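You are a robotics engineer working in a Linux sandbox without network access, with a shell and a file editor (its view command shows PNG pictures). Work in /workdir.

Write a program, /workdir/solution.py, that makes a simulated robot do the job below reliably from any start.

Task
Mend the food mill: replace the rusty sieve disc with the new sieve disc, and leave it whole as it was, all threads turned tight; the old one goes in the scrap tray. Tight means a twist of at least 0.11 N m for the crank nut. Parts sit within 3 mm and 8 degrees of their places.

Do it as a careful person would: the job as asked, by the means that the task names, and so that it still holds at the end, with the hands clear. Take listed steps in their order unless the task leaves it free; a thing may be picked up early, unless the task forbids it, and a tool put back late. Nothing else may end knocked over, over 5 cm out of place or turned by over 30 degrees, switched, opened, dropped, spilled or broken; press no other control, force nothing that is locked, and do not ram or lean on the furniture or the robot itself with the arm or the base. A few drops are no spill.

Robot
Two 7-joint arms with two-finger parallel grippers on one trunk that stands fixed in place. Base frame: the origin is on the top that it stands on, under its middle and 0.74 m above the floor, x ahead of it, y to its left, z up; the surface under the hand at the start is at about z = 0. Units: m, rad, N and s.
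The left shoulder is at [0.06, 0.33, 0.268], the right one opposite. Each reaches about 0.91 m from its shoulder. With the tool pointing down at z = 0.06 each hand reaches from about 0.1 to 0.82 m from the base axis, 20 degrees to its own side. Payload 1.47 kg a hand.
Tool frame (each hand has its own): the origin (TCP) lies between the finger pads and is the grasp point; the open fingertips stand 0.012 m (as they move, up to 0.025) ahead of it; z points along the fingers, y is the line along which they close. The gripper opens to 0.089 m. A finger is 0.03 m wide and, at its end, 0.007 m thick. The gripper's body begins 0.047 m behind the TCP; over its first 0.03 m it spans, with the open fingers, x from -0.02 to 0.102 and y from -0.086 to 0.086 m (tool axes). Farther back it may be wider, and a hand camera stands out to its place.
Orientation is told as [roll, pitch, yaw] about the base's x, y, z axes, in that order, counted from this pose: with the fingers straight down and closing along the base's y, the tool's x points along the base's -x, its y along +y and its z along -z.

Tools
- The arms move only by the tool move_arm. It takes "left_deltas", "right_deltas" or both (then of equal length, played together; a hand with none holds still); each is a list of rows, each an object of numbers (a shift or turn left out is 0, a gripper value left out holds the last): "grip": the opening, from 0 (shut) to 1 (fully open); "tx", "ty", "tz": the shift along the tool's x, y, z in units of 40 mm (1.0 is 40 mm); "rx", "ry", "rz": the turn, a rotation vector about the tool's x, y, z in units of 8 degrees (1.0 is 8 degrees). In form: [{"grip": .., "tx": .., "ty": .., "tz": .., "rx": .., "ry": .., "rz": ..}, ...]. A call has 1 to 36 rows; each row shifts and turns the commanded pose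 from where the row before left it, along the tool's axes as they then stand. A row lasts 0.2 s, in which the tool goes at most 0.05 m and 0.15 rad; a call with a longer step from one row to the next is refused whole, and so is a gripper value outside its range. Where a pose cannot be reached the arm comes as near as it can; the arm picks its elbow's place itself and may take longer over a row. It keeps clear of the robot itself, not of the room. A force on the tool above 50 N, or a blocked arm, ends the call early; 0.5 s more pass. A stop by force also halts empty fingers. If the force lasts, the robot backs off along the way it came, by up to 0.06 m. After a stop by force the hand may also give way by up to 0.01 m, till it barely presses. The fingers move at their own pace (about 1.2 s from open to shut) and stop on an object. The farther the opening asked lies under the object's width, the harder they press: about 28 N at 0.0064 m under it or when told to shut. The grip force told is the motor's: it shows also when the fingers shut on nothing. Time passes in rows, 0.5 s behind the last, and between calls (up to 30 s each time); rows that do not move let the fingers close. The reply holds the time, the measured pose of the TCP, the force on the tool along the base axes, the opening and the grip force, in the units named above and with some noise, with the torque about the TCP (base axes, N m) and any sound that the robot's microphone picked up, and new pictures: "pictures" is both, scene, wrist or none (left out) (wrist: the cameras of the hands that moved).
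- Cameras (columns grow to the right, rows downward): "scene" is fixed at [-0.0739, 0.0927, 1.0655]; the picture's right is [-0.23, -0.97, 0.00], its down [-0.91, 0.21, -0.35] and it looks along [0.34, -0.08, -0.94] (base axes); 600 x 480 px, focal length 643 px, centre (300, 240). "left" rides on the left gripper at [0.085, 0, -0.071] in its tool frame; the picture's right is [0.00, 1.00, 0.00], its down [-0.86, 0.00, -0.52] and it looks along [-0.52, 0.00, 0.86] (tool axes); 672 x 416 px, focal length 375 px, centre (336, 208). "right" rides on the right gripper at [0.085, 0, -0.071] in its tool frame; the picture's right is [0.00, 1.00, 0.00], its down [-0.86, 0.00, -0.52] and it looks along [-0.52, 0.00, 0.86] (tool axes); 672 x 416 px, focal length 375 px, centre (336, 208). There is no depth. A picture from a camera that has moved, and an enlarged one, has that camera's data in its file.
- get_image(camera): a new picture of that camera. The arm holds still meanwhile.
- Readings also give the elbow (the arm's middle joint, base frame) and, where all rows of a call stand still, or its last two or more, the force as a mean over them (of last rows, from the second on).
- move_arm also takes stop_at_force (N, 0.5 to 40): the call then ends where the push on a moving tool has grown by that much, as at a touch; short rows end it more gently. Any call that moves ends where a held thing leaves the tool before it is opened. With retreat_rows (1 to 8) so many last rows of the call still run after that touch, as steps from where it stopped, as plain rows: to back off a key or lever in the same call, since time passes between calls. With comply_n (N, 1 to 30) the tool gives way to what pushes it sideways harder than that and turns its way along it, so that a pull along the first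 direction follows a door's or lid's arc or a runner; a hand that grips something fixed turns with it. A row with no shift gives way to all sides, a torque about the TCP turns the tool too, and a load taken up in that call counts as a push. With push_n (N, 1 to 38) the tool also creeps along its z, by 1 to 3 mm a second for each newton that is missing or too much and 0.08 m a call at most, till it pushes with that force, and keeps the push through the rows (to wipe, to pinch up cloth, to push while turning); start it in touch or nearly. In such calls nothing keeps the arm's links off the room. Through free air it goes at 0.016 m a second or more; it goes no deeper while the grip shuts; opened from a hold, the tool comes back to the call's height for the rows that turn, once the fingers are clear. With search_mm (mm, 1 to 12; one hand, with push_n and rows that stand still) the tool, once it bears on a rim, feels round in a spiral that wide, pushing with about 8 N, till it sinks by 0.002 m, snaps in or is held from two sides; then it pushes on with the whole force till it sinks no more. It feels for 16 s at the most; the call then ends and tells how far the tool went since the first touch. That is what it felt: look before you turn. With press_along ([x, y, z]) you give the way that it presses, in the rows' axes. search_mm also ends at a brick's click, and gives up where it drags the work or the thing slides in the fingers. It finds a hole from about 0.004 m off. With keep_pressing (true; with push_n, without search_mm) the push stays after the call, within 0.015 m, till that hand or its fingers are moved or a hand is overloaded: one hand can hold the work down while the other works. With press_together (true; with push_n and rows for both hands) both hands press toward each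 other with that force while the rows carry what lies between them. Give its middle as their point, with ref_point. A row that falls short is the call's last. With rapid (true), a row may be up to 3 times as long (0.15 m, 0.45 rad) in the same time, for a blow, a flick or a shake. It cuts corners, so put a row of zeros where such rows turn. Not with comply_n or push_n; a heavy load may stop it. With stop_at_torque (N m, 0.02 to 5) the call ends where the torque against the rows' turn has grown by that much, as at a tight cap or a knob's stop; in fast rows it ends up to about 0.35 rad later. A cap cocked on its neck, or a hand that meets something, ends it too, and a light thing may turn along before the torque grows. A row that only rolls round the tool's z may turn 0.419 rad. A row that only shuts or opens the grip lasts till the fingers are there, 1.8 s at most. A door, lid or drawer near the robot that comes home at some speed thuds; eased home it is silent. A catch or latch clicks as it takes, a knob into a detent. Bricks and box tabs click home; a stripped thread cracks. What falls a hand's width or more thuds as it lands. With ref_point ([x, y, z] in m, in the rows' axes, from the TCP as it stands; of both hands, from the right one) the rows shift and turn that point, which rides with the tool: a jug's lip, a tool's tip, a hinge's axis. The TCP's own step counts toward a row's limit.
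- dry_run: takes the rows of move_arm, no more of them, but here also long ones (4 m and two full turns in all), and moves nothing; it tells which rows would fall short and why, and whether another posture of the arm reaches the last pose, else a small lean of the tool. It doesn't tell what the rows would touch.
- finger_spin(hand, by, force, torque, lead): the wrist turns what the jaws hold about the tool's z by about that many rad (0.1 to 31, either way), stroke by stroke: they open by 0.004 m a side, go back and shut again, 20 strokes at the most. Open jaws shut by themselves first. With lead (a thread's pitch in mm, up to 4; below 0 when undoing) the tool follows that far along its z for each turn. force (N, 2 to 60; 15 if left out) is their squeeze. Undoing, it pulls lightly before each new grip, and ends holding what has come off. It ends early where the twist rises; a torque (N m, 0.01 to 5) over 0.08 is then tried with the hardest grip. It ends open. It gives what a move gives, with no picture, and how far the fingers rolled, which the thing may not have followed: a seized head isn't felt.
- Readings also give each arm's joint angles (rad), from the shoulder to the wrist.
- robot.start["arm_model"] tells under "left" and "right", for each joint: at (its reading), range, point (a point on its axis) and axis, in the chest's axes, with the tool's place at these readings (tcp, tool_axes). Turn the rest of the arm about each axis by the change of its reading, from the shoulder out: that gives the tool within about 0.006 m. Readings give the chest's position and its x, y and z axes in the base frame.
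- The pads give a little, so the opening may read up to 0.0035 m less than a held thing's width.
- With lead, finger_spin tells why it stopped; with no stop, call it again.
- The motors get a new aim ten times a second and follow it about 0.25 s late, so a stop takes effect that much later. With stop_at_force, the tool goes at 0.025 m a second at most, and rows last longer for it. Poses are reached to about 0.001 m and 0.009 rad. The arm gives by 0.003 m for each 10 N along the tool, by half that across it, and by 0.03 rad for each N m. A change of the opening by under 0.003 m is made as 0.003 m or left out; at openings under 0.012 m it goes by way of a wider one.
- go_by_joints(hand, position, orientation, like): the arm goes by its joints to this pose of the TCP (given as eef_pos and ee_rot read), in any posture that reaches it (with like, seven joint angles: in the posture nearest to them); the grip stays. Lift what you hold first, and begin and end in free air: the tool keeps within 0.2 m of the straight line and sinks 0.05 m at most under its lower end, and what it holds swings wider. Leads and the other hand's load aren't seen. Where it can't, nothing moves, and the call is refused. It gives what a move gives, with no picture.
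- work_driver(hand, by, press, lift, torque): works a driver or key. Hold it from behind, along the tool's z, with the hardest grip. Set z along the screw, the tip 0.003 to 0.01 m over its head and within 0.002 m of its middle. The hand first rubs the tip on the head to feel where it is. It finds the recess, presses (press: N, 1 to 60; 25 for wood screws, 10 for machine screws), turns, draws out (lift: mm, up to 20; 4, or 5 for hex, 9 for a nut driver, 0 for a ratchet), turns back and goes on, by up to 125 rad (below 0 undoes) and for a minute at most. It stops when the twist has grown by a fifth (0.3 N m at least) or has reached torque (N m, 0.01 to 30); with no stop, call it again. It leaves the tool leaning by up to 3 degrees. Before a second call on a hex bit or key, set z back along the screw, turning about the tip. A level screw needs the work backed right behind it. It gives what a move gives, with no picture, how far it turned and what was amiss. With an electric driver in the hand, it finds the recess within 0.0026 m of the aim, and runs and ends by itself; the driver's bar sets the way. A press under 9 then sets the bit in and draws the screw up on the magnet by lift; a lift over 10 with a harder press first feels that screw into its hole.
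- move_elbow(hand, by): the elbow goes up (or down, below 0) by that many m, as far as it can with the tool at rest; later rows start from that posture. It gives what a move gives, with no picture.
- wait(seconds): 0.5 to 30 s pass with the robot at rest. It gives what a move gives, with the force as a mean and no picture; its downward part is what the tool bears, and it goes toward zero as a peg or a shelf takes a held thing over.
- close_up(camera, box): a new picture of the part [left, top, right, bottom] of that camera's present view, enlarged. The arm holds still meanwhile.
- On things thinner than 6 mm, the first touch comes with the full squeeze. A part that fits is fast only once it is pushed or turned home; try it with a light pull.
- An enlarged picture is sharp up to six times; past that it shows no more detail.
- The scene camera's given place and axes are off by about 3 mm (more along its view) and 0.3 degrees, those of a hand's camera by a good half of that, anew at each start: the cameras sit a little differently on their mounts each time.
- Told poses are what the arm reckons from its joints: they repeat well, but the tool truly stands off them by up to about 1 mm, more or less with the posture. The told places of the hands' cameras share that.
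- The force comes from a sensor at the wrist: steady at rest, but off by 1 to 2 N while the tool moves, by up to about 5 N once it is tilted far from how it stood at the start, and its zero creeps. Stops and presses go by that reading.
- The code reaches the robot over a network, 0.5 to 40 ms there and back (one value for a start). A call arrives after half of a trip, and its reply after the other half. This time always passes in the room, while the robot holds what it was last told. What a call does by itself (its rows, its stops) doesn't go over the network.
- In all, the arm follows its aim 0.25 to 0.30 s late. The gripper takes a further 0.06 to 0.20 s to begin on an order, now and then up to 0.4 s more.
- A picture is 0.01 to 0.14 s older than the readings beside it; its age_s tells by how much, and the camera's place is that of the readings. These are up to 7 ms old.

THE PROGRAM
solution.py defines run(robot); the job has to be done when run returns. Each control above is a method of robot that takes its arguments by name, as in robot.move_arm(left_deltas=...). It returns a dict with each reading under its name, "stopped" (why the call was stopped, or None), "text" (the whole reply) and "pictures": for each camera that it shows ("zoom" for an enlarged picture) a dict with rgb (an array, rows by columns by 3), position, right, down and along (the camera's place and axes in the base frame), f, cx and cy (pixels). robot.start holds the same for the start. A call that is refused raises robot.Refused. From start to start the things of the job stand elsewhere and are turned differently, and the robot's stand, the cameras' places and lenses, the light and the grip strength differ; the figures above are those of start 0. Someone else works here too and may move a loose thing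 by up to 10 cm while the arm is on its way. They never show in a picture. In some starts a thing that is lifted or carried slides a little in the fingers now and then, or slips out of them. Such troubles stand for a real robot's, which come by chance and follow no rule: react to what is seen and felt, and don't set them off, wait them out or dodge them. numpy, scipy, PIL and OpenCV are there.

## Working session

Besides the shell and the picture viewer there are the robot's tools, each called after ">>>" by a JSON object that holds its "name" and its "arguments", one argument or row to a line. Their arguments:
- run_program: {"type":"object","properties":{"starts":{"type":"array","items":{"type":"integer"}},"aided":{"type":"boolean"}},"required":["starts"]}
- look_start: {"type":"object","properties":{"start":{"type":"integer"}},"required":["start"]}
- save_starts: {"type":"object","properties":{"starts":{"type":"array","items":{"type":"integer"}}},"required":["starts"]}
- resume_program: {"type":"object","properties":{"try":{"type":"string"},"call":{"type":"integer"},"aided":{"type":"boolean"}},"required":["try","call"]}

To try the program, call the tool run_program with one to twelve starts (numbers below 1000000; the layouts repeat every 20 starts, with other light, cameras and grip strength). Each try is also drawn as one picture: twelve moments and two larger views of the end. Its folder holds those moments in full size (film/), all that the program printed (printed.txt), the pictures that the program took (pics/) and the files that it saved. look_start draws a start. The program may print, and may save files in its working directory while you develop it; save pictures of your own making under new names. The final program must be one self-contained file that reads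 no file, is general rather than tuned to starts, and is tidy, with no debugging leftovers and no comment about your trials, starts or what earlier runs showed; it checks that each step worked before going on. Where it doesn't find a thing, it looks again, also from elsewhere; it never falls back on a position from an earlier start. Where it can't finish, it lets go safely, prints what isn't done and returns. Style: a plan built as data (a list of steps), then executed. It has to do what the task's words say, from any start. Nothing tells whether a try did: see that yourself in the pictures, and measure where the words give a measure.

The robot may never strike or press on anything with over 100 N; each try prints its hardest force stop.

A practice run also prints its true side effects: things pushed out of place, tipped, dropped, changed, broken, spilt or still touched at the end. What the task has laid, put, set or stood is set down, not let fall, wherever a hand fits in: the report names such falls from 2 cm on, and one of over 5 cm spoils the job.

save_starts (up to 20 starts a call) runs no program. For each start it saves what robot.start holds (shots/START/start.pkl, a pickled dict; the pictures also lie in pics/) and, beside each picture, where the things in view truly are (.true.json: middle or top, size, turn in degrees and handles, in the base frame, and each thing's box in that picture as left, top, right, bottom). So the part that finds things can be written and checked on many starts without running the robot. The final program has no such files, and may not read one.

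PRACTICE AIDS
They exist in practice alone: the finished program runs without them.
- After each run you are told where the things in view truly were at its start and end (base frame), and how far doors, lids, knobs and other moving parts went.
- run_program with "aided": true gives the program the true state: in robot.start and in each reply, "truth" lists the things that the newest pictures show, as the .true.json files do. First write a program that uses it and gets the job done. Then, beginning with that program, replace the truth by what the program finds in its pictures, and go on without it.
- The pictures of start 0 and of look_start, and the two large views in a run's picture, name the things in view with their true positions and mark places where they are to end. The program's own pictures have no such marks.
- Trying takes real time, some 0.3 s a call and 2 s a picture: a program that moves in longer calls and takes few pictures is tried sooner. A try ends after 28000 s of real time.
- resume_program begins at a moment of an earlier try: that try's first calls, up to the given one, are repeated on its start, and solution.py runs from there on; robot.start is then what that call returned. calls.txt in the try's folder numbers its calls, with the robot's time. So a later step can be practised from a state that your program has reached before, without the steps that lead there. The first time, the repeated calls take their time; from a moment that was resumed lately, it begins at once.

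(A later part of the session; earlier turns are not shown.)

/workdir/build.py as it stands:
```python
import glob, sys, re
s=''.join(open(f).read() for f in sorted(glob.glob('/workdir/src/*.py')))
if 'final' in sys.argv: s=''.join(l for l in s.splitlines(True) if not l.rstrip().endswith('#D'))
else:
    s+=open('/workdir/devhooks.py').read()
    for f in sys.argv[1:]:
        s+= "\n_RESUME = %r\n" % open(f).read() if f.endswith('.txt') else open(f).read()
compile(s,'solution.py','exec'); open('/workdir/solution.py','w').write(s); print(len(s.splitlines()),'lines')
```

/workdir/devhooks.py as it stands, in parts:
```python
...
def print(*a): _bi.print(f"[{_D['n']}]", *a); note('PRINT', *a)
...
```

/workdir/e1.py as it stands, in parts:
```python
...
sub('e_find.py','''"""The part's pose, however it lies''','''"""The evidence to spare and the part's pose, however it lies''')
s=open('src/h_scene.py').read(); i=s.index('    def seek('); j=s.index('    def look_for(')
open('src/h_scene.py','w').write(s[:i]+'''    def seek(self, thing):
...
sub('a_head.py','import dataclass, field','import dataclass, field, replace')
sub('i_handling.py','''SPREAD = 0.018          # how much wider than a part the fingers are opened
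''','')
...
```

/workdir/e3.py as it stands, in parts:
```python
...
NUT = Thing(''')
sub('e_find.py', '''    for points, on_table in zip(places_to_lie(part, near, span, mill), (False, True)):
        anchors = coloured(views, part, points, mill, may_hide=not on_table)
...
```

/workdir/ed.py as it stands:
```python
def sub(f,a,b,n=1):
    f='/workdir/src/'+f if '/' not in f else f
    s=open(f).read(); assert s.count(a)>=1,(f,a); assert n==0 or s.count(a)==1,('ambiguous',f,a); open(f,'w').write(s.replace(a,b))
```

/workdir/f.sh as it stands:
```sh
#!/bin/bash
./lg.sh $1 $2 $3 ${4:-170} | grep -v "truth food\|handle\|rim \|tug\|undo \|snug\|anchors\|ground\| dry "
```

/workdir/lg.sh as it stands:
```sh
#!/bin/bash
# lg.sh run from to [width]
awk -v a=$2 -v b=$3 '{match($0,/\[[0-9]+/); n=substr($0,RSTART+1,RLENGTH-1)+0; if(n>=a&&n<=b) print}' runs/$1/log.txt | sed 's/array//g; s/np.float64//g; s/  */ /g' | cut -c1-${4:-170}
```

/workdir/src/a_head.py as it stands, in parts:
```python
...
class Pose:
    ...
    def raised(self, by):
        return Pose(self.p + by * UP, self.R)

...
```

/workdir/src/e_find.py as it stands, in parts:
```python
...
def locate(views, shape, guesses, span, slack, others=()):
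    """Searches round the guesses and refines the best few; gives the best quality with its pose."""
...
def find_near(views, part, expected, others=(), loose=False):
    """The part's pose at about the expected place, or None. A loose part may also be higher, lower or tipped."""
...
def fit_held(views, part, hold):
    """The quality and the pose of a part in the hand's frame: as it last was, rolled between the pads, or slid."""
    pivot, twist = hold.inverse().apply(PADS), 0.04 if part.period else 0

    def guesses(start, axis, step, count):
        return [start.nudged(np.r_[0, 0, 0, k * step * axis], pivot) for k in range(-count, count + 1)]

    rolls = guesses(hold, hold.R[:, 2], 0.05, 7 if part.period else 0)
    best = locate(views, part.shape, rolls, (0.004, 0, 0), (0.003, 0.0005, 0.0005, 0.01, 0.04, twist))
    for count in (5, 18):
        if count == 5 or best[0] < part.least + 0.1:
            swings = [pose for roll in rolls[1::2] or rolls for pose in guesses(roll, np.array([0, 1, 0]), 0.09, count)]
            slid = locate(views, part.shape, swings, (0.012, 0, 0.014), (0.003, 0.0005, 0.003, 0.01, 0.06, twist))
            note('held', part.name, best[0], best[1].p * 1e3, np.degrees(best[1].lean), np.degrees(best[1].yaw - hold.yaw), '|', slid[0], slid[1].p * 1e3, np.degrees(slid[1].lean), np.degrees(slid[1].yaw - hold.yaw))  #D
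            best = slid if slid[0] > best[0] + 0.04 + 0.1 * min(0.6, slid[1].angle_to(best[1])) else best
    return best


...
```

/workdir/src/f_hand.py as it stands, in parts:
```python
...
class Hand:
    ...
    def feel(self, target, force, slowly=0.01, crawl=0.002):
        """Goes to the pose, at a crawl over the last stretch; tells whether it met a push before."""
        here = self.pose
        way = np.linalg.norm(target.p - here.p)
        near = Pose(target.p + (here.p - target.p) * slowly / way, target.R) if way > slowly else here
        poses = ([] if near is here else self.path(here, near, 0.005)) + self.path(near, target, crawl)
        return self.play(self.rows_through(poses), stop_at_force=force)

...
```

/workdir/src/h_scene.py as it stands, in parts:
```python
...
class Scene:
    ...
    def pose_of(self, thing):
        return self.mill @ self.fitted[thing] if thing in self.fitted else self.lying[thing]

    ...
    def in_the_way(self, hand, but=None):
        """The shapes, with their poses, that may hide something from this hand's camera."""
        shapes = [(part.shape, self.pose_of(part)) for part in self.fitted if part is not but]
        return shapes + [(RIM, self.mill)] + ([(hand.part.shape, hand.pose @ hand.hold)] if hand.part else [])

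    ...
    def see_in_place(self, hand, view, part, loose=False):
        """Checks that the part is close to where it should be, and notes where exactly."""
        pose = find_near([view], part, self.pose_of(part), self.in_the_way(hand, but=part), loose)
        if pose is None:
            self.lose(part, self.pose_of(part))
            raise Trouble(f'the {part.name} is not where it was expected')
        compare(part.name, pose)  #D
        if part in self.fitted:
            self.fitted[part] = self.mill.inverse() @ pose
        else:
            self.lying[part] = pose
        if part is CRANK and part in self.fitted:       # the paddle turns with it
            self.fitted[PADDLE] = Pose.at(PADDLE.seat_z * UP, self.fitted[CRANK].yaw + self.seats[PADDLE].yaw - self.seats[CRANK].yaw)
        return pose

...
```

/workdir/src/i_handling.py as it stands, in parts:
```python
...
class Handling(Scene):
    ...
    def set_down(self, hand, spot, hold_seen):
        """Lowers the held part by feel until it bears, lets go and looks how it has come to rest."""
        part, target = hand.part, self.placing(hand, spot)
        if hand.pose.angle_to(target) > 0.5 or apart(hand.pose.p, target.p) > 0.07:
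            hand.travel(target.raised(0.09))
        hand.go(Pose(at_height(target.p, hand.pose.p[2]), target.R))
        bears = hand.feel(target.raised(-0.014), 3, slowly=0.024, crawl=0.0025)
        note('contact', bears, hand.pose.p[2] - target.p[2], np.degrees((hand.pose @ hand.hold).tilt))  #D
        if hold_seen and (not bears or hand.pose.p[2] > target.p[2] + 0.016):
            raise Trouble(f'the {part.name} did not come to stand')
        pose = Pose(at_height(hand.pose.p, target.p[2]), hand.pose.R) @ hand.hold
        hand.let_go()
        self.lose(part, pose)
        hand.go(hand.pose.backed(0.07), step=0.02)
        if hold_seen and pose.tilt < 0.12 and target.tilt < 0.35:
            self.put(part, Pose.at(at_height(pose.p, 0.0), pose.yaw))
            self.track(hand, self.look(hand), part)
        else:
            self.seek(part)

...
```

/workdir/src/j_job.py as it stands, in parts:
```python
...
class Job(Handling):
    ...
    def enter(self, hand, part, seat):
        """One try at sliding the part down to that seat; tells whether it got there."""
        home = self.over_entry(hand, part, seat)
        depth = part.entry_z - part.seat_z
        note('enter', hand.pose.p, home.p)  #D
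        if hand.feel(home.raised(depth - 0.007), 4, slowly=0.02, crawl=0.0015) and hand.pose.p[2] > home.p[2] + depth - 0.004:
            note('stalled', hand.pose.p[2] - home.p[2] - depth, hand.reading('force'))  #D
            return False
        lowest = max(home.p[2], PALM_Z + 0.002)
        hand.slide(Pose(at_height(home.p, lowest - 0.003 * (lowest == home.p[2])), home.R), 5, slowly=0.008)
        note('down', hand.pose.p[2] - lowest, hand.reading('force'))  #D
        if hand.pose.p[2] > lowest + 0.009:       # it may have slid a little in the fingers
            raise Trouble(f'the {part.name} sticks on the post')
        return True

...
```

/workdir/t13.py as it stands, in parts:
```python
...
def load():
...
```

```bash
cd /workdir && python3 - <<'E'
from ed import sub
sub('e_find.py',"best = locate(views, part.shape, rolls, (0.004, 0, 0), (0.003, 0.0005, 0.0005, 0.01, 0.04, twist))","best = locate(views, part.shape, rolls, (0.004, 0.0012, 0), (0.003, 0.0005, 0.0005, 0.01, 0.04, twist))")
E
export OMP_NUM_THREADS=1 OPENBLAS_NUM_THREADS=1; time python3 t27.py h1.pkl 047 049; python3 - <<'E'
import pickle,numpy as np
a,b=(pickle.load(open(f'/workdir/h{k}.pkl','rb')) for k in (0,1))
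for k in a:
    if np.linalg.norm(a[k][3]-b[k][3])>0.8: print(k,a[k][0],'err %.1f -> %.1f q %.2f -> %.2f'%(a[k][1],b[k][1],a[k][2],b[k][2]),a[k][3].round(1),b[k][3].round(1))
E
```

```text
227 median 1.1568838533427392 >3: 4 >5 2 none 0 q 0.7217097463586782
('049_start237', 306) ('crank', np.float64(13.544910417973744), 0.7922422885894775, array([ 38.5465,   4.2977, -55.4922]))
('049_start237', 318) ('crank', np.float64(10.63114918640974), 0.8106560707092285, array([ 37.5627,   5.9135, -55.4238]))
('049_start236', 115) crank err 2.9 -> 2.6 q 0.66 -> 0.72 [  2.4  -0.6 -30.5] [ -1.4  -1.3 -26.5]
('049_start237', 119) crank err 0.4 -> 1.7 q 0.76 -> 0.77 [ -1.8   0.6 -28. ] [ -2.6   0.6 -27. ]
('049_start237', 318) crank err 10.5 -> 10.6 q 0.81 -> 0.81 [ 37.8   1.7 -55.6] [ 37.6   5.9 -55.4]
('049_start238', 250) crank err 1.0 -> 1.5 q 0.63 -> 0.79 [  0.9   0.4 -27.6] [  0.3   1.2 -27.2]
('049_start239', 265) crank err 9.4 -> 2.0 q 0.58 -> 0.62 [  8.8  -0.8 -36.4] [ -0.9  -1.5 -28.1]
real	0m47.924s
user	1m31.523s
sys	0m0.780s
```

```bash
cd /workdir && python3 - <<'E'
from ed import sub
sub('h_scene.py',"""        pose = find_near([view], part, self.pose_of(part), self.in_the_way(hand, but=part), loose)
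        if pose is None:
""","""        others = self.in_the_way(hand, but=part)
        pose = find_near([view], part, self.pose_of(part), others, loose)
        if pose is None and part in self.lying:     # one edge may rest on something
            pose = find_near([view], part, self.pose_of(part), others, loose=True)
        if pose is None:
""")
sub('j_job.py',"""        if hand.pose.p[2] > lowest + 0.009:       # it may have slid a little in the fingers
""","""        if hand.pose.p[2] > home.p[2] + 0.019:      # from lower down it slides home when it is let go
""")
sub('i_handling.py',"bears = hand.feel(target.raised(-0.014), 3, slowly=0.024, crawl=0.0025)","bears = hand.feel(target.raised(-0.025), 3, slowly=0.035, crawl=0.0025)")
E
grep -n "paddle back" runs/049_start242/log.txt | head -3; python3 build.py runs/049_start242/state_244.txt
```

```text
178:  [244 446s] ===== put the paddle back
191:  [272 492s] PRINT put the paddle back: the paddle sticks on the post
201:  [284 515s] ===== put the paddle back
2330 lines
```

>>> {"name": "resume_program", "arguments": {
  "try": "049_start242",
  "call": 244,
  "aided": true
}}

```text
start 242: the program ran to its end; ended at 696 s after 122 calls; force stops 0; side effects: none; picture: runs/050_start242/film.png
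truly, at the start (base frame, m): food mill bowl middle [0.318, -0.039, 0.059], turned -91.0 degrees; sieve disc middle [0.332, -0.313, 0.01], turned 16.0 degrees; mill paddle middle [0.309, -0.098, 0.07], turned -91.0 degrees; mill crank middle [0.309, -0.122, 0.11], turned -91.0 degrees; crank nut middle [0.309, -0.09, 0.117], turned -91.0 degrees; rusty sieve disc middle [0.309, -0.09, 0.042], turned -91.0 degrees; scrap tray inside top [0.25, 0.32, 0.004], turned -90.0 degrees; leaflet middle [0.592, -0.04, 0.133], turned -96.0 degrees; scrap tray middle [0.25, 0.32, 0.01], turned -90.0 degrees
truly, at the end (base frame, m): food mill bowl middle [0.319, -0.043, 0.059], turned -92.0 degrees; sieve disc middle [0.31, -0.094, 0.042], turned 53.0 degrees; mill paddle middle [0.309, -0.102, 0.07], turned -92.0 degrees; mill crank middle [0.308, -0.125, 0.111], turned -94.0 degrees; crank nut middle [0.31, -0.094, 0.117], turned -8.0 degrees; rusty sieve disc middle [0.251, 0.323, 0.014], turned -47.0 degrees
[366] The mill is mended.
```

```bash
cd /workdir; ./f.sh 050_start242 244 300 200; ls runs | tail -3
```

```text
 [244 0s] ===== put the paddle back
 [245 0s] chosen right 0.0048 126 0 [ 0.5106 -0.3978 0.064 ] [ 0. 0. -0.] 3.5993
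 [253 460s] standing paddle [(0.76, ([ 0.511, -0.398, 0. ]), 1.0)]
 [253 460s] truth paddle err mm [ 1.4 -1.7 0. ] yaw -120.5 -120.0 tilt 0.0 0 at [0.505, -0.404, 0.034]
 [256 464s] near paddle 0.7737 [ 510.4 -397.9 0. ] -120.3133 [0. 0. 0.] 1
 [256 464s] truth paddle err mm [ 0.9 -1.7 0. ] yaw -120.3 -120.0 tilt 0.0 0 at [0.505, -0.404, 0.034]
 [264 477s] held paddle 0.7219 [ 0.6 0.4 -64.5] [ 0.6697 -0.0628 0. ] -0.07 | 0.7222 [ 0.3 0.5 -65.5] [ 2.2 -0.3 -0. ] -0.0525
 [264 477s] truth paddle err mm [ 1.1 -0.8 -0.9] yaw -90.2 -90.0 tilt 0.5 0 at [0.308, -0.102, 0.182]
 [265 481s] enter [ 0.3106 -0.0933 0.1697] [ 0.3109 -0.0934 0.1005]
 [268 488s] down -0.0006 [-0.3, -0.4, 3.2]
 [271 491s] near paddle 0.6176 [309.5 -93.6 34.1] -90.9277 [0.1723 0.0409 0. ] 1
 [271 491s] truth paddle err mm [ 0.5 -0.6 -1.9] yaw -90.9 -90.0 tilt 0.2 0 at [0.309, -0.102, 0.07]
 [271 491s] ===== put the crank back
 [272 491s] chosen right 0.0331 2 0 [ 0.3039 -0.4518 0.028 ] [0. 0. 0.] 2.0453
 [276 500s] standing crank [(0.84, ([ 0.304, -0.452, 0. ]), 1.0)]
 [276 500s] truth crank err mm [ 1.4 -0.7 -0.2] yaw -143.7 -144.0 tilt 0.0 0 at [0.277, -0.47, 0.017]
 [279 505s] near crank 0.8391 [ 304.4 -451.8 0. ] -143.7098 [0. 0. 0.] 1
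 [279 505s] truth crank err mm [ 1.9 -0.5 -0.2] yaw -143.7 -144.0 tilt 0.0 0 at [0.277, -0.47, 0.017]
 [283 512s] held crank 0.7697 [ 0.7 0.7 -28. ] [-0.0302 0.5975 0. ] -1.3119 | 0.7714 [ 0.9 0.6 -28.2] [-0.048 0.5488 -0. ] -1.1231
 [283 512s] truth crank err mm [ 0.5 -0. -0.7] yaw -92.3 -92.0 tilt 0.6 0 at [0.308, -0.127, 0.165]
 [283 512s] near paddle 0.6433 [309.9 -93.7 36. ] -90.1784 [0. 0. 0.] 1
 [283 512s] truth paddle err mm [ 0.9 -0.7 0. ] yaw -90.2 -90.0 tilt 0.0 0 at [0.309, -0.102, 0.07]
 [290 524s] enter [ 0.3095 -0.0931 0.1362] [ 0.3092 -0.0928 0.122 ]
 [293 528s] down 0.0003 [-0.1, -0.5, 1.0]
 [297 533s] near crank 0.7113 [310.5 -94.7 94.3] -88.3165 [ 0.4 8.8 -0. ] 1
 [297 533s] truth crank err mm [ 1.4 -1.6 -1. ] yaw -88.3 -88.0 tilt 8.8 10 at [0.31, -0.127, 0.107]
 [297 533s] ===== start the crank nut on its thread
 [298 533s] chosen right 0.0006 42 0 [ 0.3903 -0.4308 0.0275] [0. 0. 0.] 2.102
049_start242
049_start243
050_start242
```

```bash
cd /workdir && cat > solution.py <<'E'
def run(robot):
    print(robot.start['right_eef_pos'], robot.start['right_opening'], robot.start.get('stopped'))
    r = robot.move_arm(right_deltas=[{'grip': 0.45}])
    r = robot.move_arm(right_deltas=[{'tz': -0.5}] * 4 + [{'tz': 0}] * 3)
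    r = robot.get_image(camera='right')
    for t in r['truth']: print(t['name'], t.get('centre'), t.get('tilt'))
E
```

```text
(no output)
```

>>> {"name": "resume_program", "arguments": {
  "try": "049_start242",
  "call": 272,
  "aided": true
}}

```text
start 242: the program ran to its end; ended at 495 s after 3 calls; force stops 0; side effects: none; picture: runs/051_start242/film.png
truly, at the start (base frame, m): food mill bowl middle [0.318, -0.039, 0.059], turned -91.0 degrees; sieve disc middle [0.332, -0.313, 0.01], turned 16.0 degrees; mill paddle middle [0.309, -0.098, 0.07], turned -91.0 degrees; mill crank middle [0.309, -0.122, 0.11], turned -91.0 degrees; crank nut middle [0.309, -0.09, 0.117], turned -91.0 degrees; rusty sieve disc middle [0.309, -0.09, 0.042], turned -91.0 degrees; scrap tray inside top [0.25, 0.32, 0.004], turned -90.0 degrees; leaflet middle [0.592, -0.04, 0.133], turned -96.0 degrees; scrap tray middle [0.25, 0.32, 0.01], turned -90.0 degrees
truly, at the end (base frame, m): food mill bowl middle [0.318, -0.042, 0.059], turned -91.0 degrees; sieve disc middle [0.309, -0.094, 0.042], turned 54.0 degrees; mill paddle middle [0.309, -0.102, 0.07], turned -88.0 degrees; crank nut middle [0.39, -0.43, 0.009], turned -164.0 degrees; rusty sieve disc middle [0.251, 0.323, 0.014], turned -47.0 degrees; scrap tray inside top [0.25, 0.32, 0.004], turned -90.0 degrees; leaflet middle [0.592, -0.04, 0.133], turned -96.0 degrees
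[0.3102, -0.093, 0.1105] 0.0221 stopped in row 2 (right hand): the force on the tool changed by as much as was asked; the commanded pose now lies on the row's line, as far along as the tool got
food mill bowl [0.318, -0.042, 0.059] 0
sieve disc [0.309, -0.094, 0.042] 0
mill paddle [0.309, -0.102, 0.07] 0
crank nut [0.39, -0.43, 0.009] 0
rusty sieve disc [0.251, 0.323, 0.014] 0
scrap tray inside None None
leaflet [0.592, -0.04, 0.133] 0
```

```bash
cd /workdir && cp old/final_v1.py solution.py
```

```text
(no output)
```

```bash
cd /workdir && python3 build.py
```

```text
2328 lines
```

>>> {"name": "run_program", "arguments": {
  "starts": [244,245,246,247,248,249,250,251,252,253,254,255],
  "aided": true
}}

```text
start 244: the program ran to its end; ended at 681 s after 344 calls; force stops 0; side effects: none; picture: runs/052_start244/film.png
truly, at the start (base frame, m): food mill bowl middle [0.317, 0.02, 0.059], turned -95.0 degrees; sieve disc middle [0.338, -0.249, 0.01], turned -3.0 degrees; mill paddle middle [0.303, -0.039, 0.07], turned -95.0 degrees; mill crank middle [0.301, -0.063, 0.11], turned -95.0 degrees; crank nut middle [0.304, -0.031, 0.117], turned -95.0 degrees; rusty sieve disc middle [0.304, -0.031, 0.042], turned -95.0 degrees; scrap tray inside top [0.3, 0.27, 0.004], turned -90.0 degrees; leaflet middle [0.592, -0.022, 0.133], turned -105.0 degrees; scrap tray middle [0.3, 0.27, 0.01], turned -90.0 degrees
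truly, at the end (base frame, m): food mill bowl middle [0.316, 0.019, 0.059], turned -95.0 degrees; sieve disc middle [0.304, -0.032, 0.042], turned 22.0 degrees; mill paddle middle [0.302, -0.04, 0.07], turned -97.0 degrees; mill crank middle [0.299, -0.063, 0.11], turned -98.0 degrees; crank nut middle [0.303, -0.032, 0.117], turned 101.0 degrees; rusty sieve disc middle [0.3, 0.271, 0.014], turned -55.0 degrees; scrap tray inside top [0.3, 0.27, 0.004], turned -90.0 degrees
[207] put the new disc in: the new sieve disc is not where it was expected
[344] The mill is mended.

start 245: the program ran to its end; ended at 627 s after 326 calls; force stops 0; side effects: none; picture: runs/052_start245/film.png
truly, at the start (base frame, m): food mill bowl middle [0.38, -0.017, 0.059], turned -60.0 degrees; sieve disc middle [0.197, -0.311, 0.01], turned 17.0 degrees; mill paddle middle [0.402, -0.073, 0.07], turned -60.0 degrees; mill crank middle [0.414, -0.094, 0.11], turned -60.0 degrees; crank nut middle [0.398, -0.066, 0.117], turned -60.0 degrees; rusty sieve disc middle [0.398, -0.066, 0.042], turned -60.0 degrees; scrap tray inside top [0.3, 0.27, 0.004], turned -90.0 degrees; leaflet middle [0.668, -0.004, 0.133], turned -89.0 degrees; scrap tray middle [0.3, 0.27, 0.01], turned -90.0 degrees
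truly, at the end (base frame, m): food mill bowl middle [0.377, -0.019, 0.059], turned -62.0 degrees; sieve disc middle [0.393, -0.068, 0.042], turned 47.0 degrees; mill paddle middle [0.398, -0.075, 0.07], turned -56.0 degrees; mill crank middle [0.411, -0.094, 0.111], turned -57.0 degrees; crank nut middle [0.394, -0.068, 0.117], turned 97.0 degrees; rusty sieve disc middle [0.3, 0.272, 0.014], turned -26.0 degrees; scrap tray inside top [0.3, 0.27, 0.004], turned -90.0 degrees
[326] The mill is mended.

start 246: the program ran to its end; ended at 643 s after 334 calls; force stops 0; side effects: none; picture: runs/052_start246/film.png
truly, at the start (base frame, m): food mill bowl middle [0.342, -0.044, 0.059], turned -89.0 degrees; sieve disc middle [0.241, -0.284, 0.01], turned -93.0 degrees; mill paddle middle [0.334, -0.104, 0.07], turned -89.0 degrees; mill crank middle [0.335, -0.127, 0.11], turned -89.0 degrees; crank nut middle [0.334, -0.095, 0.117], turned -89.0 degrees; rusty sieve disc middle [0.334, -0.095, 0.042], turned -89.0 degrees; scrap tray inside top [0.3, 0.27, 0.004], turned -90.0 degrees; scrap tray middle [0.3, 0.27, 0.01], turned -90.0 degrees; leaflet middle [0.621, -0.071, 0.133], turned -104.0 degrees
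truly, at the end (base frame, m): food mill bowl middle [0.339, -0.048, 0.059], turned -91.0 degrees; rusty sieve disc middle [0.3, 0.271, 0.014], turned -41.0 degrees; scrap tray inside top [0.3, 0.27, 0.004], turned -90.0 degrees
[334] The mill is mended.

start 247: the program ran to its end; ended at 625 s after 323 calls; force stops 0; side effects: none; picture: runs/052_start247/film.png
truly, at the start (base frame, m): food mill bowl middle [0.304, 0.003, 0.059], turned -71.0 degrees; sieve disc middle [0.245, -0.293, 0.01], turned 118.0 degrees; mill paddle middle [0.316, -0.056, 0.07], turned -71.0 degrees; mill crank middle [0.324, -0.078, 0.11], turned -71.0 degrees; crank nut middle [0.313, -0.048, 0.117], turned -71.0 degrees; rusty sieve disc middle [0.313, -0.048, 0.042], turned -71.0 degrees; scrap tray inside top [0.3, 0.27, 0.004], turned -90.0 degrees; scrap tray middle [0.3, 0.27, 0.01], turned -90.0 degrees; leaflet middle [0.652, -0.005, 0.133], turned -95.0 degrees
truly, at the end (base frame, m): food mill bowl middle [0.307, 0.002, 0.059], turned -72.0 degrees; sieve disc middle [0.315, -0.049, 0.042], turned 162.0 degrees; mill paddle middle [0.318, -0.057, 0.07], turned -71.0 degrees; mill crank middle [0.325, -0.079, 0.11], turned -72.0 degrees; crank nut middle [0.315, -0.049, 0.117], turned 83.0 degrees; rusty sieve disc middle [0.3, 0.271, 0.014], turned -31.0 degrees; scrap tray inside top [0.3, 0.27, 0.004], turned -90.0 degrees
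[323] The mill is mended.

start 248: the program ran to its end; ended at 608 s after 307 calls; force stops 0; side effects: none; picture: runs/052_start248/film.png
truly, at the start (base frame, m): food mill bowl middle [0.379, -0.146, 0.059], turned -75.0 degrees; sieve disc middle [0.209, -0.45, 0.01], turned -15.0 degrees; mill paddle middle [0.386, -0.206, 0.07], turned -75.0 degrees; mill crank middle [0.393, -0.228, 0.11], turned -75.0 degrees; crank nut middle [0.384, -0.197, 0.117], turned -75.0 degrees; rusty sieve disc middle [0.384, -0.197, 0.042], turned -75.0 degrees; scrap tray inside top [0.3, 0.12, 0.004], turned -90.0 degrees; scrap tray middle [0.3, 0.12, 0.01], turned -90.0 degrees; leaflet middle [0.647, -0.24, 0.133], turned -89.0 degrees
truly, at the end (base frame, m): food mill bowl middle [0.377, -0.148, 0.059], turned -75.0 degrees; sieve disc middle [0.383, -0.2, 0.042], turned 49.0 degrees; mill paddle middle [0.384, -0.208, 0.07], turned -75.0 degrees; mill crank middle [0.391, -0.23, 0.111], turned -76.0 degrees; crank nut middle [0.382, -0.2, 0.117], turned 5.0 degrees; rusty sieve disc middle [0.3, 0.123, 0.014], turned -75.0 degrees; scrap tray inside top [0.3, 0.12, 0.004], turned -90.0 degrees
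[307] The mill is mended.

start 249: the program ran to its end; ended at 733 s after 379 calls; force stops 0; side effects: none; picture: runs/052_start249/film.png
truly, at the start (base frame, m): food mill bowl middle [0.321, -0.017, 0.059], turned -90.0 degrees; sieve disc middle [0.227, -0.27, 0.01], turned -167.0 degrees; mill paddle middle [0.313, -0.077, 0.07], turned -90.0 degrees; mill crank middle [0.313, -0.1, 0.11], turned -90.0 degrees; crank nut middle [0.313, -0.068, 0.117], turned -90.0 degrees; rusty sieve disc middle [0.313, -0.068, 0.042], turned -90.0 degrees; scrap tray inside top [0.25, 0.32, 0.004], turned -90.0 degrees; leaflet middle [0.585, 0.006, 0.133], turned -99.0 degrees; scrap tray middle [0.25, 0.32, 0.01], turned -90.0 degrees
truly, at the end (base frame, m): food mill bowl middle [0.326, -0.019, 0.059], turned -93.0 degrees; sieve disc middle [0.316, -0.07, 0.042], turned -142.0 degrees; mill paddle middle [0.315, -0.078, 0.07], turned -91.0 degrees; mill crank middle [0.314, -0.101, 0.111], turned -93.0 degrees; rusty sieve disc middle [0.251, 0.322, 0.014], turned -48.0 degrees; scrap tray inside top [0.25, 0.32, 0.004], turned -90.0 degrees
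[211] put the new disc in: the new sieve disc slipped out of the fingers
[229] put the new disc in: the new sieve disc slipped out of the fingers
[379] The mill is mended.

start 250: the program ran to its end; ended at 699 s after 350 calls; force stops 0; side effects: none; picture: runs/052_start250/film.png
truly, at the start (base frame, m): food mill bowl middle [0.347, 0.112, 0.059], turned -95.0 degrees; sieve disc middle [0.162, -0.181, 0.01], turned -6.0 degrees; mill paddle middle [0.332, 0.053, 0.07], turned -95.0 degrees; mill crank middle [0.331, 0.03, 0.11], turned -95.0 degrees; crank nut middle [0.334, 0.062, 0.117], turned -95.0 degrees; rusty sieve disc middle [0.334, 0.062, 0.042], turned -95.0 degrees; scrap tray inside top [0.3, 0.37, 0.004], turned -90.0 degrees; leaflet middle [0.615, 0.063, 0.133], turned -97.0 degrees; scrap tray middle [0.3, 0.37, 0.01], turned -90.0 degrees
truly, at the end (base frame, m): food mill bowl middle [0.348, 0.112, 0.059], turned -97.0 degrees; sieve disc middle [0.333, 0.062, 0.042], turned -9.0 degrees; mill paddle middle [0.333, 0.054, 0.07], turned -94.0 degrees; mill crank middle [0.331, 0.031, 0.111], turned -95.0 degrees; crank nut middle [0.334, 0.062, 0.117], turned 86.0 degrees; rusty sieve disc middle [0.3, 0.37, 0.014], turned -41.0 degrees; scrap tray inside top [0.3, 0.37, 0.004], turned -90.0 degrees; scrap tray middle [0.3, 0.37, 0.01], turned -90.0 degrees
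[199] put the new disc in: the new sieve disc is not where it was expected
[350] The mill is mended.

start 251: the program ran to its end; ended at 638 s after 331 calls; force stops 0; side effects: none; picture: runs/052_start251/film.png
truly, at the start (base frame, m): food mill bowl middle [0.263, 0.015, 0.059], turned -96.0 degrees; sieve disc middle [0.296, -0.238, 0.01], turned -105.0 degrees; mill paddle middle [0.248, -0.044, 0.07], turned -96.0 degrees; mill crank middle [0.246, -0.067, 0.11], turned -96.0 degrees; crank nut middle [0.249, -0.035, 0.117], turned -96.0 degrees; rusty sieve disc middle [0.249, -0.035, 0.042], turned -96.0 degrees; scrap tray inside top [0.3, 0.27, 0.004], turned -90.0 degrees; scrap tray middle [0.3, 0.27, 0.01], turned -90.0 degrees; leaflet middle [0.646, 0.01, 0.133], turned -81.0 degrees
truly, at the end (base frame, m): food mill bowl middle [0.262, 0.014, 0.059], turned -99.0 degrees; sieve disc middle [0.245, -0.035, 0.042], turned -69.0 degrees; mill paddle middle [0.245, -0.044, 0.07], turned -97.0 degrees; mill crank middle [0.241, -0.067, 0.11], turned -99.0 degrees; crank nut middle [0.246, -0.036, 0.117], turned 55.0 degrees; rusty sieve disc middle [0.3, 0.272, 0.014], turned -42.0 degrees; scrap tray inside top [0.3, 0.27, 0.004], turned -90.0 degrees
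[331] The mill is mended.

start 252: the program ran to its end; ended at 919 s after 452 calls; force stops 0; side effects: none; picture: runs/052_start252/film.png
truly, at the start (base frame, m): food mill bowl middle [0.407, 0.007, 0.059], turned -90.0 degrees; sieve disc middle [0.116, -0.158, 0.01], turned -53.0 degrees; mill paddle middle [0.399, -0.053, 0.07], turned -90.0 degrees; mill crank middle [0.399, -0.077, 0.11], turned -90.0 degrees; crank nut middle [0.399, -0.044, 0.117], turned -90.0 degrees; rusty sieve disc middle [0.399, -0.044, 0.042], turned -90.0 degrees; scrap tray inside top [0.3, 0.27, 0.004], turned -90.0 degrees; scrap tray middle [0.3, 0.27, 0.01], turned -90.0 degrees; leaflet middle [0.649, 0.078, 0.133], turned -97.0 degrees
truly, at the end (base frame, m): food mill bowl middle [0.406, 0.005, 0.059], turned -93.0 degrees; sieve disc middle [0.396, -0.045, 0.042], turned -85.0 degrees; mill crank middle [0.393, -0.077, 0.111], turned -97.0 degrees; crank nut middle [0.396, -0.046, 0.117], turned 123.0 degrees; rusty sieve disc middle [0.3, 0.27, 0.014], turned -55.0 degrees; scrap tray inside top [0.3, 0.27, 0.004], turned -90.0 degrees
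[152] SOUND thud
[152] lift the paddle out and lay it aside: the paddle slipped out of the fingers
[363] start the crank nut on its thread: the crank nut is not where it was expected
[452] The mill is mended.

start 253: the program ran to its end; ended at 720 s after 375 calls; force stops 0; side effects: none; picture: runs/052_start253/film.png
truly, at the start (base frame, m): food mill bowl middle [0.283, -0.035, 0.059], turned -79.0 degrees; sieve disc middle [0.287, -0.333, 0.01], turned -138.0 degrees; mill paddle middle [0.285, -0.095, 0.07], turned -79.0 degrees; mill crank middle [0.29, -0.119, 0.11], turned -79.0 degrees; crank nut middle [0.284, -0.087, 0.117], turned -79.0 degrees; rusty sieve disc middle [0.284, -0.087, 0.042], turned -79.0 degrees; scrap tray inside top [0.25, 0.27, 0.004], turned -90.0 degrees; leaflet middle [0.56, 0.083, 0.133], turned -101.0 degrees; scrap tray middle [0.25, 0.27, 0.01], turned -90.0 degrees
truly, at the end (base frame, m): food mill bowl middle [0.279, -0.035, 0.059], turned -76.0 degrees; sieve disc middle [0.284, -0.087, 0.042], turned -110.0 degrees; mill paddle middle [0.286, -0.095, 0.07], turned -75.0 degrees; mill crank middle [0.291, -0.118, 0.11], turned -77.0 degrees; rusty sieve disc middle [0.25, 0.273, 0.014], turned -51.0 degrees; scrap tray inside top [0.25, 0.27, 0.004], turned -90.0 degrees
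[224] put the new disc in: the new sieve disc is not where it was expected
[375] The mill is mended.

start 254: the program ran to its end; ended at 636 s after 331 calls; force stops 0; side effects: none; picture: runs/052_start254/film.png
truly, at the start (base frame, m): food mill bowl middle [0.251, -0.002, 0.059], turned -91.0 degrees; sieve disc middle [0.272, -0.299, 0.01], turned -34.0 degrees; mill paddle middle [0.24, -0.062, 0.07], turned -91.0 degrees; mill crank middle [0.24, -0.085, 0.11], turned -91.0 degrees; crank nut middle [0.241, -0.053, 0.117], turned -91.0 degrees; rusty sieve disc middle [0.241, -0.053, 0.042], turned -91.0 degrees; scrap tray inside top [0.3, 0.27, 0.004], turned -90.0 degrees; leaflet middle [0.569, -0.094, 0.133], turned -78.0 degrees; scrap tray middle [0.3, 0.27, 0.01], turned -90.0 degrees
truly, at the end (base frame, m): food mill bowl middle [0.249, -0.005, 0.059], turned -93.0 degrees; sieve disc middle [0.239, -0.056, 0.042], turned 7.0 degrees; mill paddle middle [0.238, -0.064, 0.07], turned -91.0 degrees; mill crank middle [0.237, -0.087, 0.11], turned -93.0 degrees; crank nut middle [0.238, -0.056, 0.117], turned 24.0 degrees; rusty sieve disc middle [0.301, 0.271, 0.014], turned -51.0 degrees; scrap tray inside top [0.3, 0.27, 0.004], turned -90.0 degrees
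[331] The mill is mended.

start 255: the program ran to its end; ended at 606 s after 311 calls; force stops 0; side effects: none; picture: runs/052_start255/film.png
truly, at the start (base frame, m): food mill bowl middle [0.348, 0.002, 0.059], turned -69.0 degrees; sieve disc middle [0.224, -0.271, 0.01], turned -151.0 degrees; mill paddle middle [0.361, -0.058, 0.07], turned -69.0 degrees; mill crank middle [0.37, -0.079, 0.11], turned -69.0 degrees; crank nut middle [0.358, -0.049, 0.117], turned -69.0 degrees; rusty sieve disc middle [0.358, -0.049, 0.042], turned -69.0 degrees; scrap tray inside top [0.3, 0.27, 0.004], turned -90.0 degrees; leaflet middle [0.65, -0.02, 0.133], turned -96.0 degrees; scrap tray middle [0.3, 0.27, 0.01], turned -90.0 degrees
truly, at the end (base frame, m): food mill bowl middle [0.343, 0.0, 0.059], turned -68.0 degrees; sieve disc middle [0.355, -0.051, 0.042], turned -131.0 degrees; mill paddle middle [0.358, -0.059, 0.07], turned -69.0 degrees; mill crank middle [0.366, -0.081, 0.11], turned -71.0 degrees; crank nut middle [0.355, -0.051, 0.117], turned 86.0 degrees; rusty sieve disc middle [0.301, 0.272, 0.014], turned -31.0 degrees; scrap tray inside top [0.3, 0.27, 0.004], turned -90.0 degrees
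[311] The mill is mended.
```

```bash
cd /workdir; ./f.sh 052_start252 140 260 200; echo; ./f.sh 052_start252 350 385 200;  python3 yaws.py 052
```

```text
 [143 260s] near paddle 0.6759 [397.5 -46.3 36. ] -86.6725 [ 0. 0. -0.] 1
 [143 260s] truth paddle err mm [ 0.1 -0.2 0. ] yaw -86.7 -86.0 tilt 0.0 0 at [0.398, -0.055, 0.07]
 [145 267s] spot [ 0.32 -0.45 0. ] 0.4516
 [146 267s] chosen right 0.0 35 0 [ 0.3191 -0.4508 0.061 ] [-0.2865 0.1719 -0. ] 2.2462
 [150 275s] held paddle 0.6857 [ -0.5 0.3 -63.3] [ 0.2 -1.4 0. ] 4.6999 | 0.7165 [ 0.1 0.2 -64.6] [ 0.0456 -0.6171 0. ] 4.7194
 [150 275s] truth paddle err mm [-0.3 -0.6 1.4] yaw -149.2 -149.0 tilt 1.1 0 at [0.312, -0.454, 0.12]
 [151 275s] chosen right 0.001 35 0 [ 0.318 -0.4497 0.0615] [-0.3 1.4 -0. ] 2.848
 [152 278s] STOP move_arm stopped in row 6 (right hand): the held thing left the tool; the commanded pose is now the measured one
 [152 278s] PRINT SOUND thud
 [152 278s] PRINT lift the paddle out and lay it aside: the paddle slipped out of the fingers
 [162 293s] fallen paddle 0.43x324@(0.307,-0.318,0.038)/116 0.00x0@(0.398,-0.047,0.036)/0 -2.77x548@(0.319,-0.450,0.144)/2
 [170 312s] fallen paddle 0.52x333@(0.307,-0.317,0.038)/114 0.00x14@(0.399,-0.047,0.036)/1 0.01x35@(0.393,-0.072,0.064)/83
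 [170 312s] truth paddle err mm [-8.6 30.4 52.4] yaw -143.1 -178.0 tilt 114.1 114 at [0.307, -0.348, 0.02]
 [170 312s] none right 0 0 0
 [185 351s] mount left [ 0.7 -1.1 0.3] [-0.1306 0.0957 -0. ] [0.83, 0.92, 0.94, 0.86]
 [185 351s] none left 0 0 0
 [191 364s] chosen right 1.3713 262 0 [ 0.3151 -0.3673 0.0361] [-10.6 -30.2 0. ] 4.3728
 [202 397s] spot [ 0.5 -0.48 0. ] 0.7272
 [203 397s] chosen right 0.6448 525 0 [ 0.5016 -0.4676 0.0627] [ 0.1 65.8 0. ] 4.5264
 [208 407s] held paddle 0.6658 [ 43.3 0.2 -24.3] [-81.3 18.2 0. ] -0.409 | 0.6692 [ 45.5 0.5 -27.4] [-81.5 18.6 -0. ] 0.3831
 [208 407s] truth paddle err mm [ 0.3 10.7 3.2] yaw -174.3 -175.0 tilt 17.4 18 at [0.491, -0.484, 0.134]
 [209 407s] chosen right 0.6574 525 0 [ 0.5021 -0.4671 0.0613] [ 0.4 65. -0. ] 4.5279
 [211 414s] contact True 0.0028 18.1211
 [223 437s] fallen paddle 0.67x508@(0.501,-0.478,0.001)/0 0.00x0@(0.397,-0.047,0.036)/0 0.04x527@(0.502,-0.472,0.010)/16
 [223 437s] truth paddle err mm [-0.1 -0.8 0.7] yaw -166.6 -166.0 tilt 0.3 0 at [0.492, -0.479, 0.034]
 [223 437s] ===== lift the paddle out and lay it aside
 [223 437s] ===== put the rusty disc in the scrap tray
 [228 449s] chosen left 0.0004 42 0 [ 0.3971 -0.0468 0.064 ] [0. 0. 0.] 5.3796
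 [237 468s] near rusty sieve disc 0.5267 [396.6 -46.9 32. ] -91.3845 [0. 0. 0.] 1
 [237 468s] truth rusty sieve disc err mm [-1.4 0.1 -0. ] yaw -91.4 -92.0 tilt 0.0 0 at [0.398, -0.047, 0.042]
 [241 476s] chosen left 0.0529 35 0 [0.3009 0.2677 0.044 ] [-0.1146 -0.1146 0. ] 5.4014
 [242 476s] chosen left 0.7258 60 0 [0.2904 0.2903 0.074 ] [-0.1146 -0.1146 0. ] 5.3188
 [250 493s] held rusty sieve disc 0.735 [ -2.1 -1.1 -40.3] [ 0.2076 -0.1822 -0. ] 0.0004 | 0.726 [ -2.1 -1. -40.4] [ 0.0677 -0.188 0. ] 0.0003
 [250 493s] truth rusty sieve disc err mm [-1. 0.4 -0.6] yaw -56.1 -55.0 tilt 0.4 0 at [0.468, 0.201, 0.044]
 [251 493s] chosen left 0.0522 35 0 [0.3028 0.2666 0.0443] [-0.2331 0.1482 -0. ] 5.4036
 [256 505s] held rusty sieve disc 0.6198 [ -1.9 -1.2 -40.3] [ 0.159 -0.1716 0. ] 0.0001 | 0.6193 [ -1.9 -1.2 -40.3] [ 0.17 -0.1843 -0. ] 0.0001
 [256 505s] truth rusty sieve disc err mm [-1.6 0.4 0.1] yaw -56.1 -55.0 tilt 0.4 0 at [0.293, 0.292, 0.045]
 [256 505s] standing scrap tray [(0.83, ([0.298, 0.27 , 0. ]), 0.9636363636363636)]
 [256 505s] truth scrap tray err mm [-1.5 0.3 0. ] yaw 0.1 -90.0 tilt 0.0 0 at [0.3, 0.27, 0.01]
 [257 505s] chosen left 0.052 35 0 [0.3005 0.269 0.0443] [-0.1834 0.1452 -0. ] 5.4029
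 [259 509s] contact True -0.0001 0.1572

 [351 670s] down 0.0003 [-0.9, 0.3, -0.6]
 [355 674s] near crank 0.7156 [396. -46.8 94.8] -90.9623 [ 0.5 9.2 -0. ] 1
 [355 674s] truth crank err mm [-0.7 -0.8 -0.7] yaw -91.0 -91.0 tilt 9.2 10 at [0.396, -0.08, 0.107]
 [355 674s] ===== start the crank nut on its thread
 [356 674s] chosen right 0.0213 42 0 [ 0.3407 -0.2612 0.0275] [0. 0. 0.] 3.2917
 [360 684s] standing crank nut [(0.68, ([ 0.341, -0.262, 0. ]), 1.0)]
 [360 684s] truth crank nut err mm [-0.2 -0.7 -0.5] yaw 150.9 -6.0 tilt 0.0 0 at [0.341, -0.261, 0.009]
 [363 688s] near crank nut 0.0379 [ 339.2 -255.7 0. ] 150.8928 [0. 0. 0.] 1
 [363 688s] near crank nut 0.0506 [ 338.1 -255.2 0.2] 150.8928 [ 0.447 -0.4973 -0. ] 1
 [363 688s] PRINT start the crank nut on its thread: the crank nut is not where it was expected
 [370 706s] near crank 0.549 [395.6 -47.2 99.1] -90.5144 [ 1.1 12.6 0. ] 2
 [370 706s] near paddle 0.6141 [395.6 -46.3 36. ] -91.014 [ 0. 0. -0.] 1
 [370 706s] fallen crank nut 0.69x336@(0.414,-0.312,0.002)/3 0.49x414@(0.413,-0.311,0.021)/176 0.18x280@(0.347,-0.047,0.050)/80
 [376 731s] near crank 0.5626 [399.6 -47.2 99.4] -93.7647 [ 1. 13.9 -0. ] 2
 [376 731s] near paddle 0.5893 [396.2 -47. 36. ] -89.8505 [0. 0. 0.] 1
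 [376 731s] fallen crank nut 0.75x332@(0.414,-0.312,0.002)/1 0.53x388@(0.414,-0.312,0.021)/179 0.00x0@(0.395,-0.046,0.109)/0
 [376 731s] truth crank nut err mm [0.2 0.1 1.2] yaw 129.9 -8.0 tilt 0.7 0 at [0.414, -0.312, 0.009]
 [376 731s] ===== start the crank nut on its thread
 [377 731s] chosen right 0.0543 2 0 [ 0.3987 -0.0539 0.1265] [ 1. 13.9 -0. ] 2.3206
 [379 751s] near crank 0.7231 [396. -46.6 95.1] -90.8985 [ 0.4 9.1 -0. ] 1
 [379 751s] truth crank err mm [-0.6 -0.6 -0.3] yaw -90.9 -91.0 tilt 9.1 10 at [0.396, -0.08, 0.107]
 [383 757s] near crank 0.6938 [396.2 -46.4 95.5] -91.0181 [ 0.2 9.7 -0. ] 1
 [383 757s] truth crank err mm [-0.5 -0.5 -0.2] yaw -91.0 -91.0 tilt 9.7 10 at [0.396, -0.08, 0.107]
52_start244 paddle: -11 +2 -2 crank: +2 -3 | bowl (0, array([-1., -1.,  0.]))
52_start245 paddle: +8 +9 +6 crank: +9 +5 | bowl (-2, array([-3., -2.,  0.]))
52_start246 paddle: +2 +2 -1 crank: +2 -2 | bowl (-2, array([-3., -4.,  0.]))
52_start247 paddle: +1 +5 +1 crank: +5 +0 | bowl (-1, array([ 3., -1.,  0.]))
52_start248 paddle: +0 +3 +0 crank: +3 -1 | bowl (0, array([-2., -2.,  0.]))
52_start249 paddle: +0 +5 +2 crank: +5 +0 | bowl (-3, array([ 5., -2.,  0.]))
52_start250 paddle: +5 +5 +3 crank: +5 +2 | bowl (-2, array([1., 0., 0.]))
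52_start251 paddle: +3 +3 +2 crank: +3 +0 | bowl (-3, array([-1., -1.,  0.]))
52_start252 paddle: +1 +1 -3 crank: +1 -4 | bowl (-3, array([-1., -2.,  0.]))
52_start253 paddle: +1 +3 +1 crank: +3 -1 | bowl (3, array([-4.,  0.,  0.]))
52_start254 paddle: +0 +2 +2 crank: +2 +0 | bowl (-2, array([-2., -3.,  0.]))
52_start255 paddle: +0 +2 -1 crank: +2 -3 | bowl (1, array([-5., -2.,  0.]))
```

```bash
cd /workdir && ./f.sh 052_start244 198 222 200; echo; ./f.sh 052_start250 190 215 200; echo; ./f.sh 052_start253 215 240 200
```

```text
 [203 369s] standing new sieve disc [(0.82, ([ 0.338, -0.25 , 0. ]), 1.0)]
 [203 369s] truth new sieve disc err mm [ 0.1 -1.2 -0. ] yaw 0.0 -3.0 tilt 0.0 0 at [0.338, -0.249, 0.01]
 [207 375s] near new sieve disc 0.1125 [ 336.8 -250. 0. ] 0.0 [0. 0. 0.] 1
 [207 375s] near new sieve disc 0.1089 [ 338. -250.3 3.2] 0.0 [0.9427 0.7107 0. ] 1
 [207 375s] PRINT put the new disc in: the new sieve disc is not where it was expected
 [214 393s] fallen new sieve disc 0.88x392@(0.284,-0.230,-0.000)/0 0.21x132@(0.322,-0.044,0.075)/75 -0.03x87@(0.310,-0.021,0.048)/67
 [221 411s] fallen new sieve disc 0.89x384@(0.284,-0.230,-0.000)/0 0.29x181@(0.303,-0.034,0.036)/179 0.16x210@(0.303,-0.034,0.032)/1
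 [221 411s] truth new sieve disc err mm [ 0. -1. -0.4] yaw -129.6 -4.0 tilt 0.4 0 at [0.284, -0.229, 0.01]
 [221 411s] ===== put the new disc in
 [222 411s] chosen right 0.0512 123 0 [ 0.284 -0.23 0.032] [ 0. 0. -0.] 4.3271

 [190 352s] chosen right 0.0883 126 0 [ 0.1647 -0.1773 0.0317] [-0. -9.7 -0. ] 3.0642
 [196 366s] standing new sieve disc [(0.85, ([ 0.163, -0.179, 0. ]), 1.0)]
 [196 366s] truth new sieve disc err mm [ 0.8 1.9 -0. ] yaw 0.0 -6.0 tilt 0.0 0 at [0.162, -0.181, 0.01]
 [199 370s] near new sieve disc 0.0462 [ 157.4 -174.9 0. ] 0.0 [0. 0. 0.] 1
 [199 370s] near new sieve disc 0.0211 [ 157.5 -181.6 -4.6] 0.0 [-0.0143 0.8462 0. ] 1
 [199 370s] PRINT put the new disc in: the new sieve disc is not where it was expected
 [206 389s] fallen new sieve disc 0.87x388@(0.214,-0.136,0.000)/1 0.03x88@(0.343,0.106,0.064)/91 0.11x131@(0.343,0.106,0.064)/90
 [213 405s] fallen new sieve disc 0.88x387@(0.214,-0.136,0.000)/0 -0.58x47@(0.370,0.115,0.024)/44 -0.07x138@(0.338,0.082,0.054)/91
 [213 405s] truth new sieve disc err mm [0.2 0.8 0.4] yaw 163.9 -7.0 tilt 0.4 0 at [0.214, -0.137, 0.01]
 [213 405s] ===== put the new disc in
 [214 405s] chosen right 0.0001 126 0 [ 0.2142 -0.1362 0.032 ] [ 0. 0. -0.] 1.479

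 [220 401s] standing new sieve disc [(0.81, ([ 0.288, -0.332, 0. ]), 1.0)]
 [220 401s] truth new sieve disc err mm [0.7 1.4 0. ] yaw 0.0 -138.0 tilt 0.0 0 at [0.287, -0.333, 0.01]
 [224 407s] near new sieve disc 0.0251 [ 289.6 -336.3 0. ] 0.0 [0. 0. 0.] 1
 [224 407s] near new sieve disc 0.0195 [ 287.6 -328.8 -4. ] 0.0 [ 0.2074 -0.7062 0. ] 1
 [224 407s] PRINT put the new disc in: the new sieve disc is not where it was expected
 [231 423s] fallen new sieve disc 0.89x369@(0.222,-0.282,0.001)/0 -0.07x97@(0.285,-0.089,0.036)/180 0.24x319@(0.222,-0.282,0.005)/180
 [237 440s] fallen new sieve disc 0.86x395@(0.222,-0.282,0.001)/0 0.27x216@(0.285,-0.089,0.038)/179 0.04x141@(0.278,-0.085,0.029)/174
 [237 440s] truth new sieve disc err mm [0.7 0.3 0.9] yaw -103.0 -139.0 tilt 0.5 0 at [0.221, -0.282, 0.01]
 [237 440s] ===== put the new disc in
 [238 440s] chosen right 0.2548 122 0 [ 0.225 -0.2817 0.0317] [-0. -9.7 -0. ] 3.4286
```

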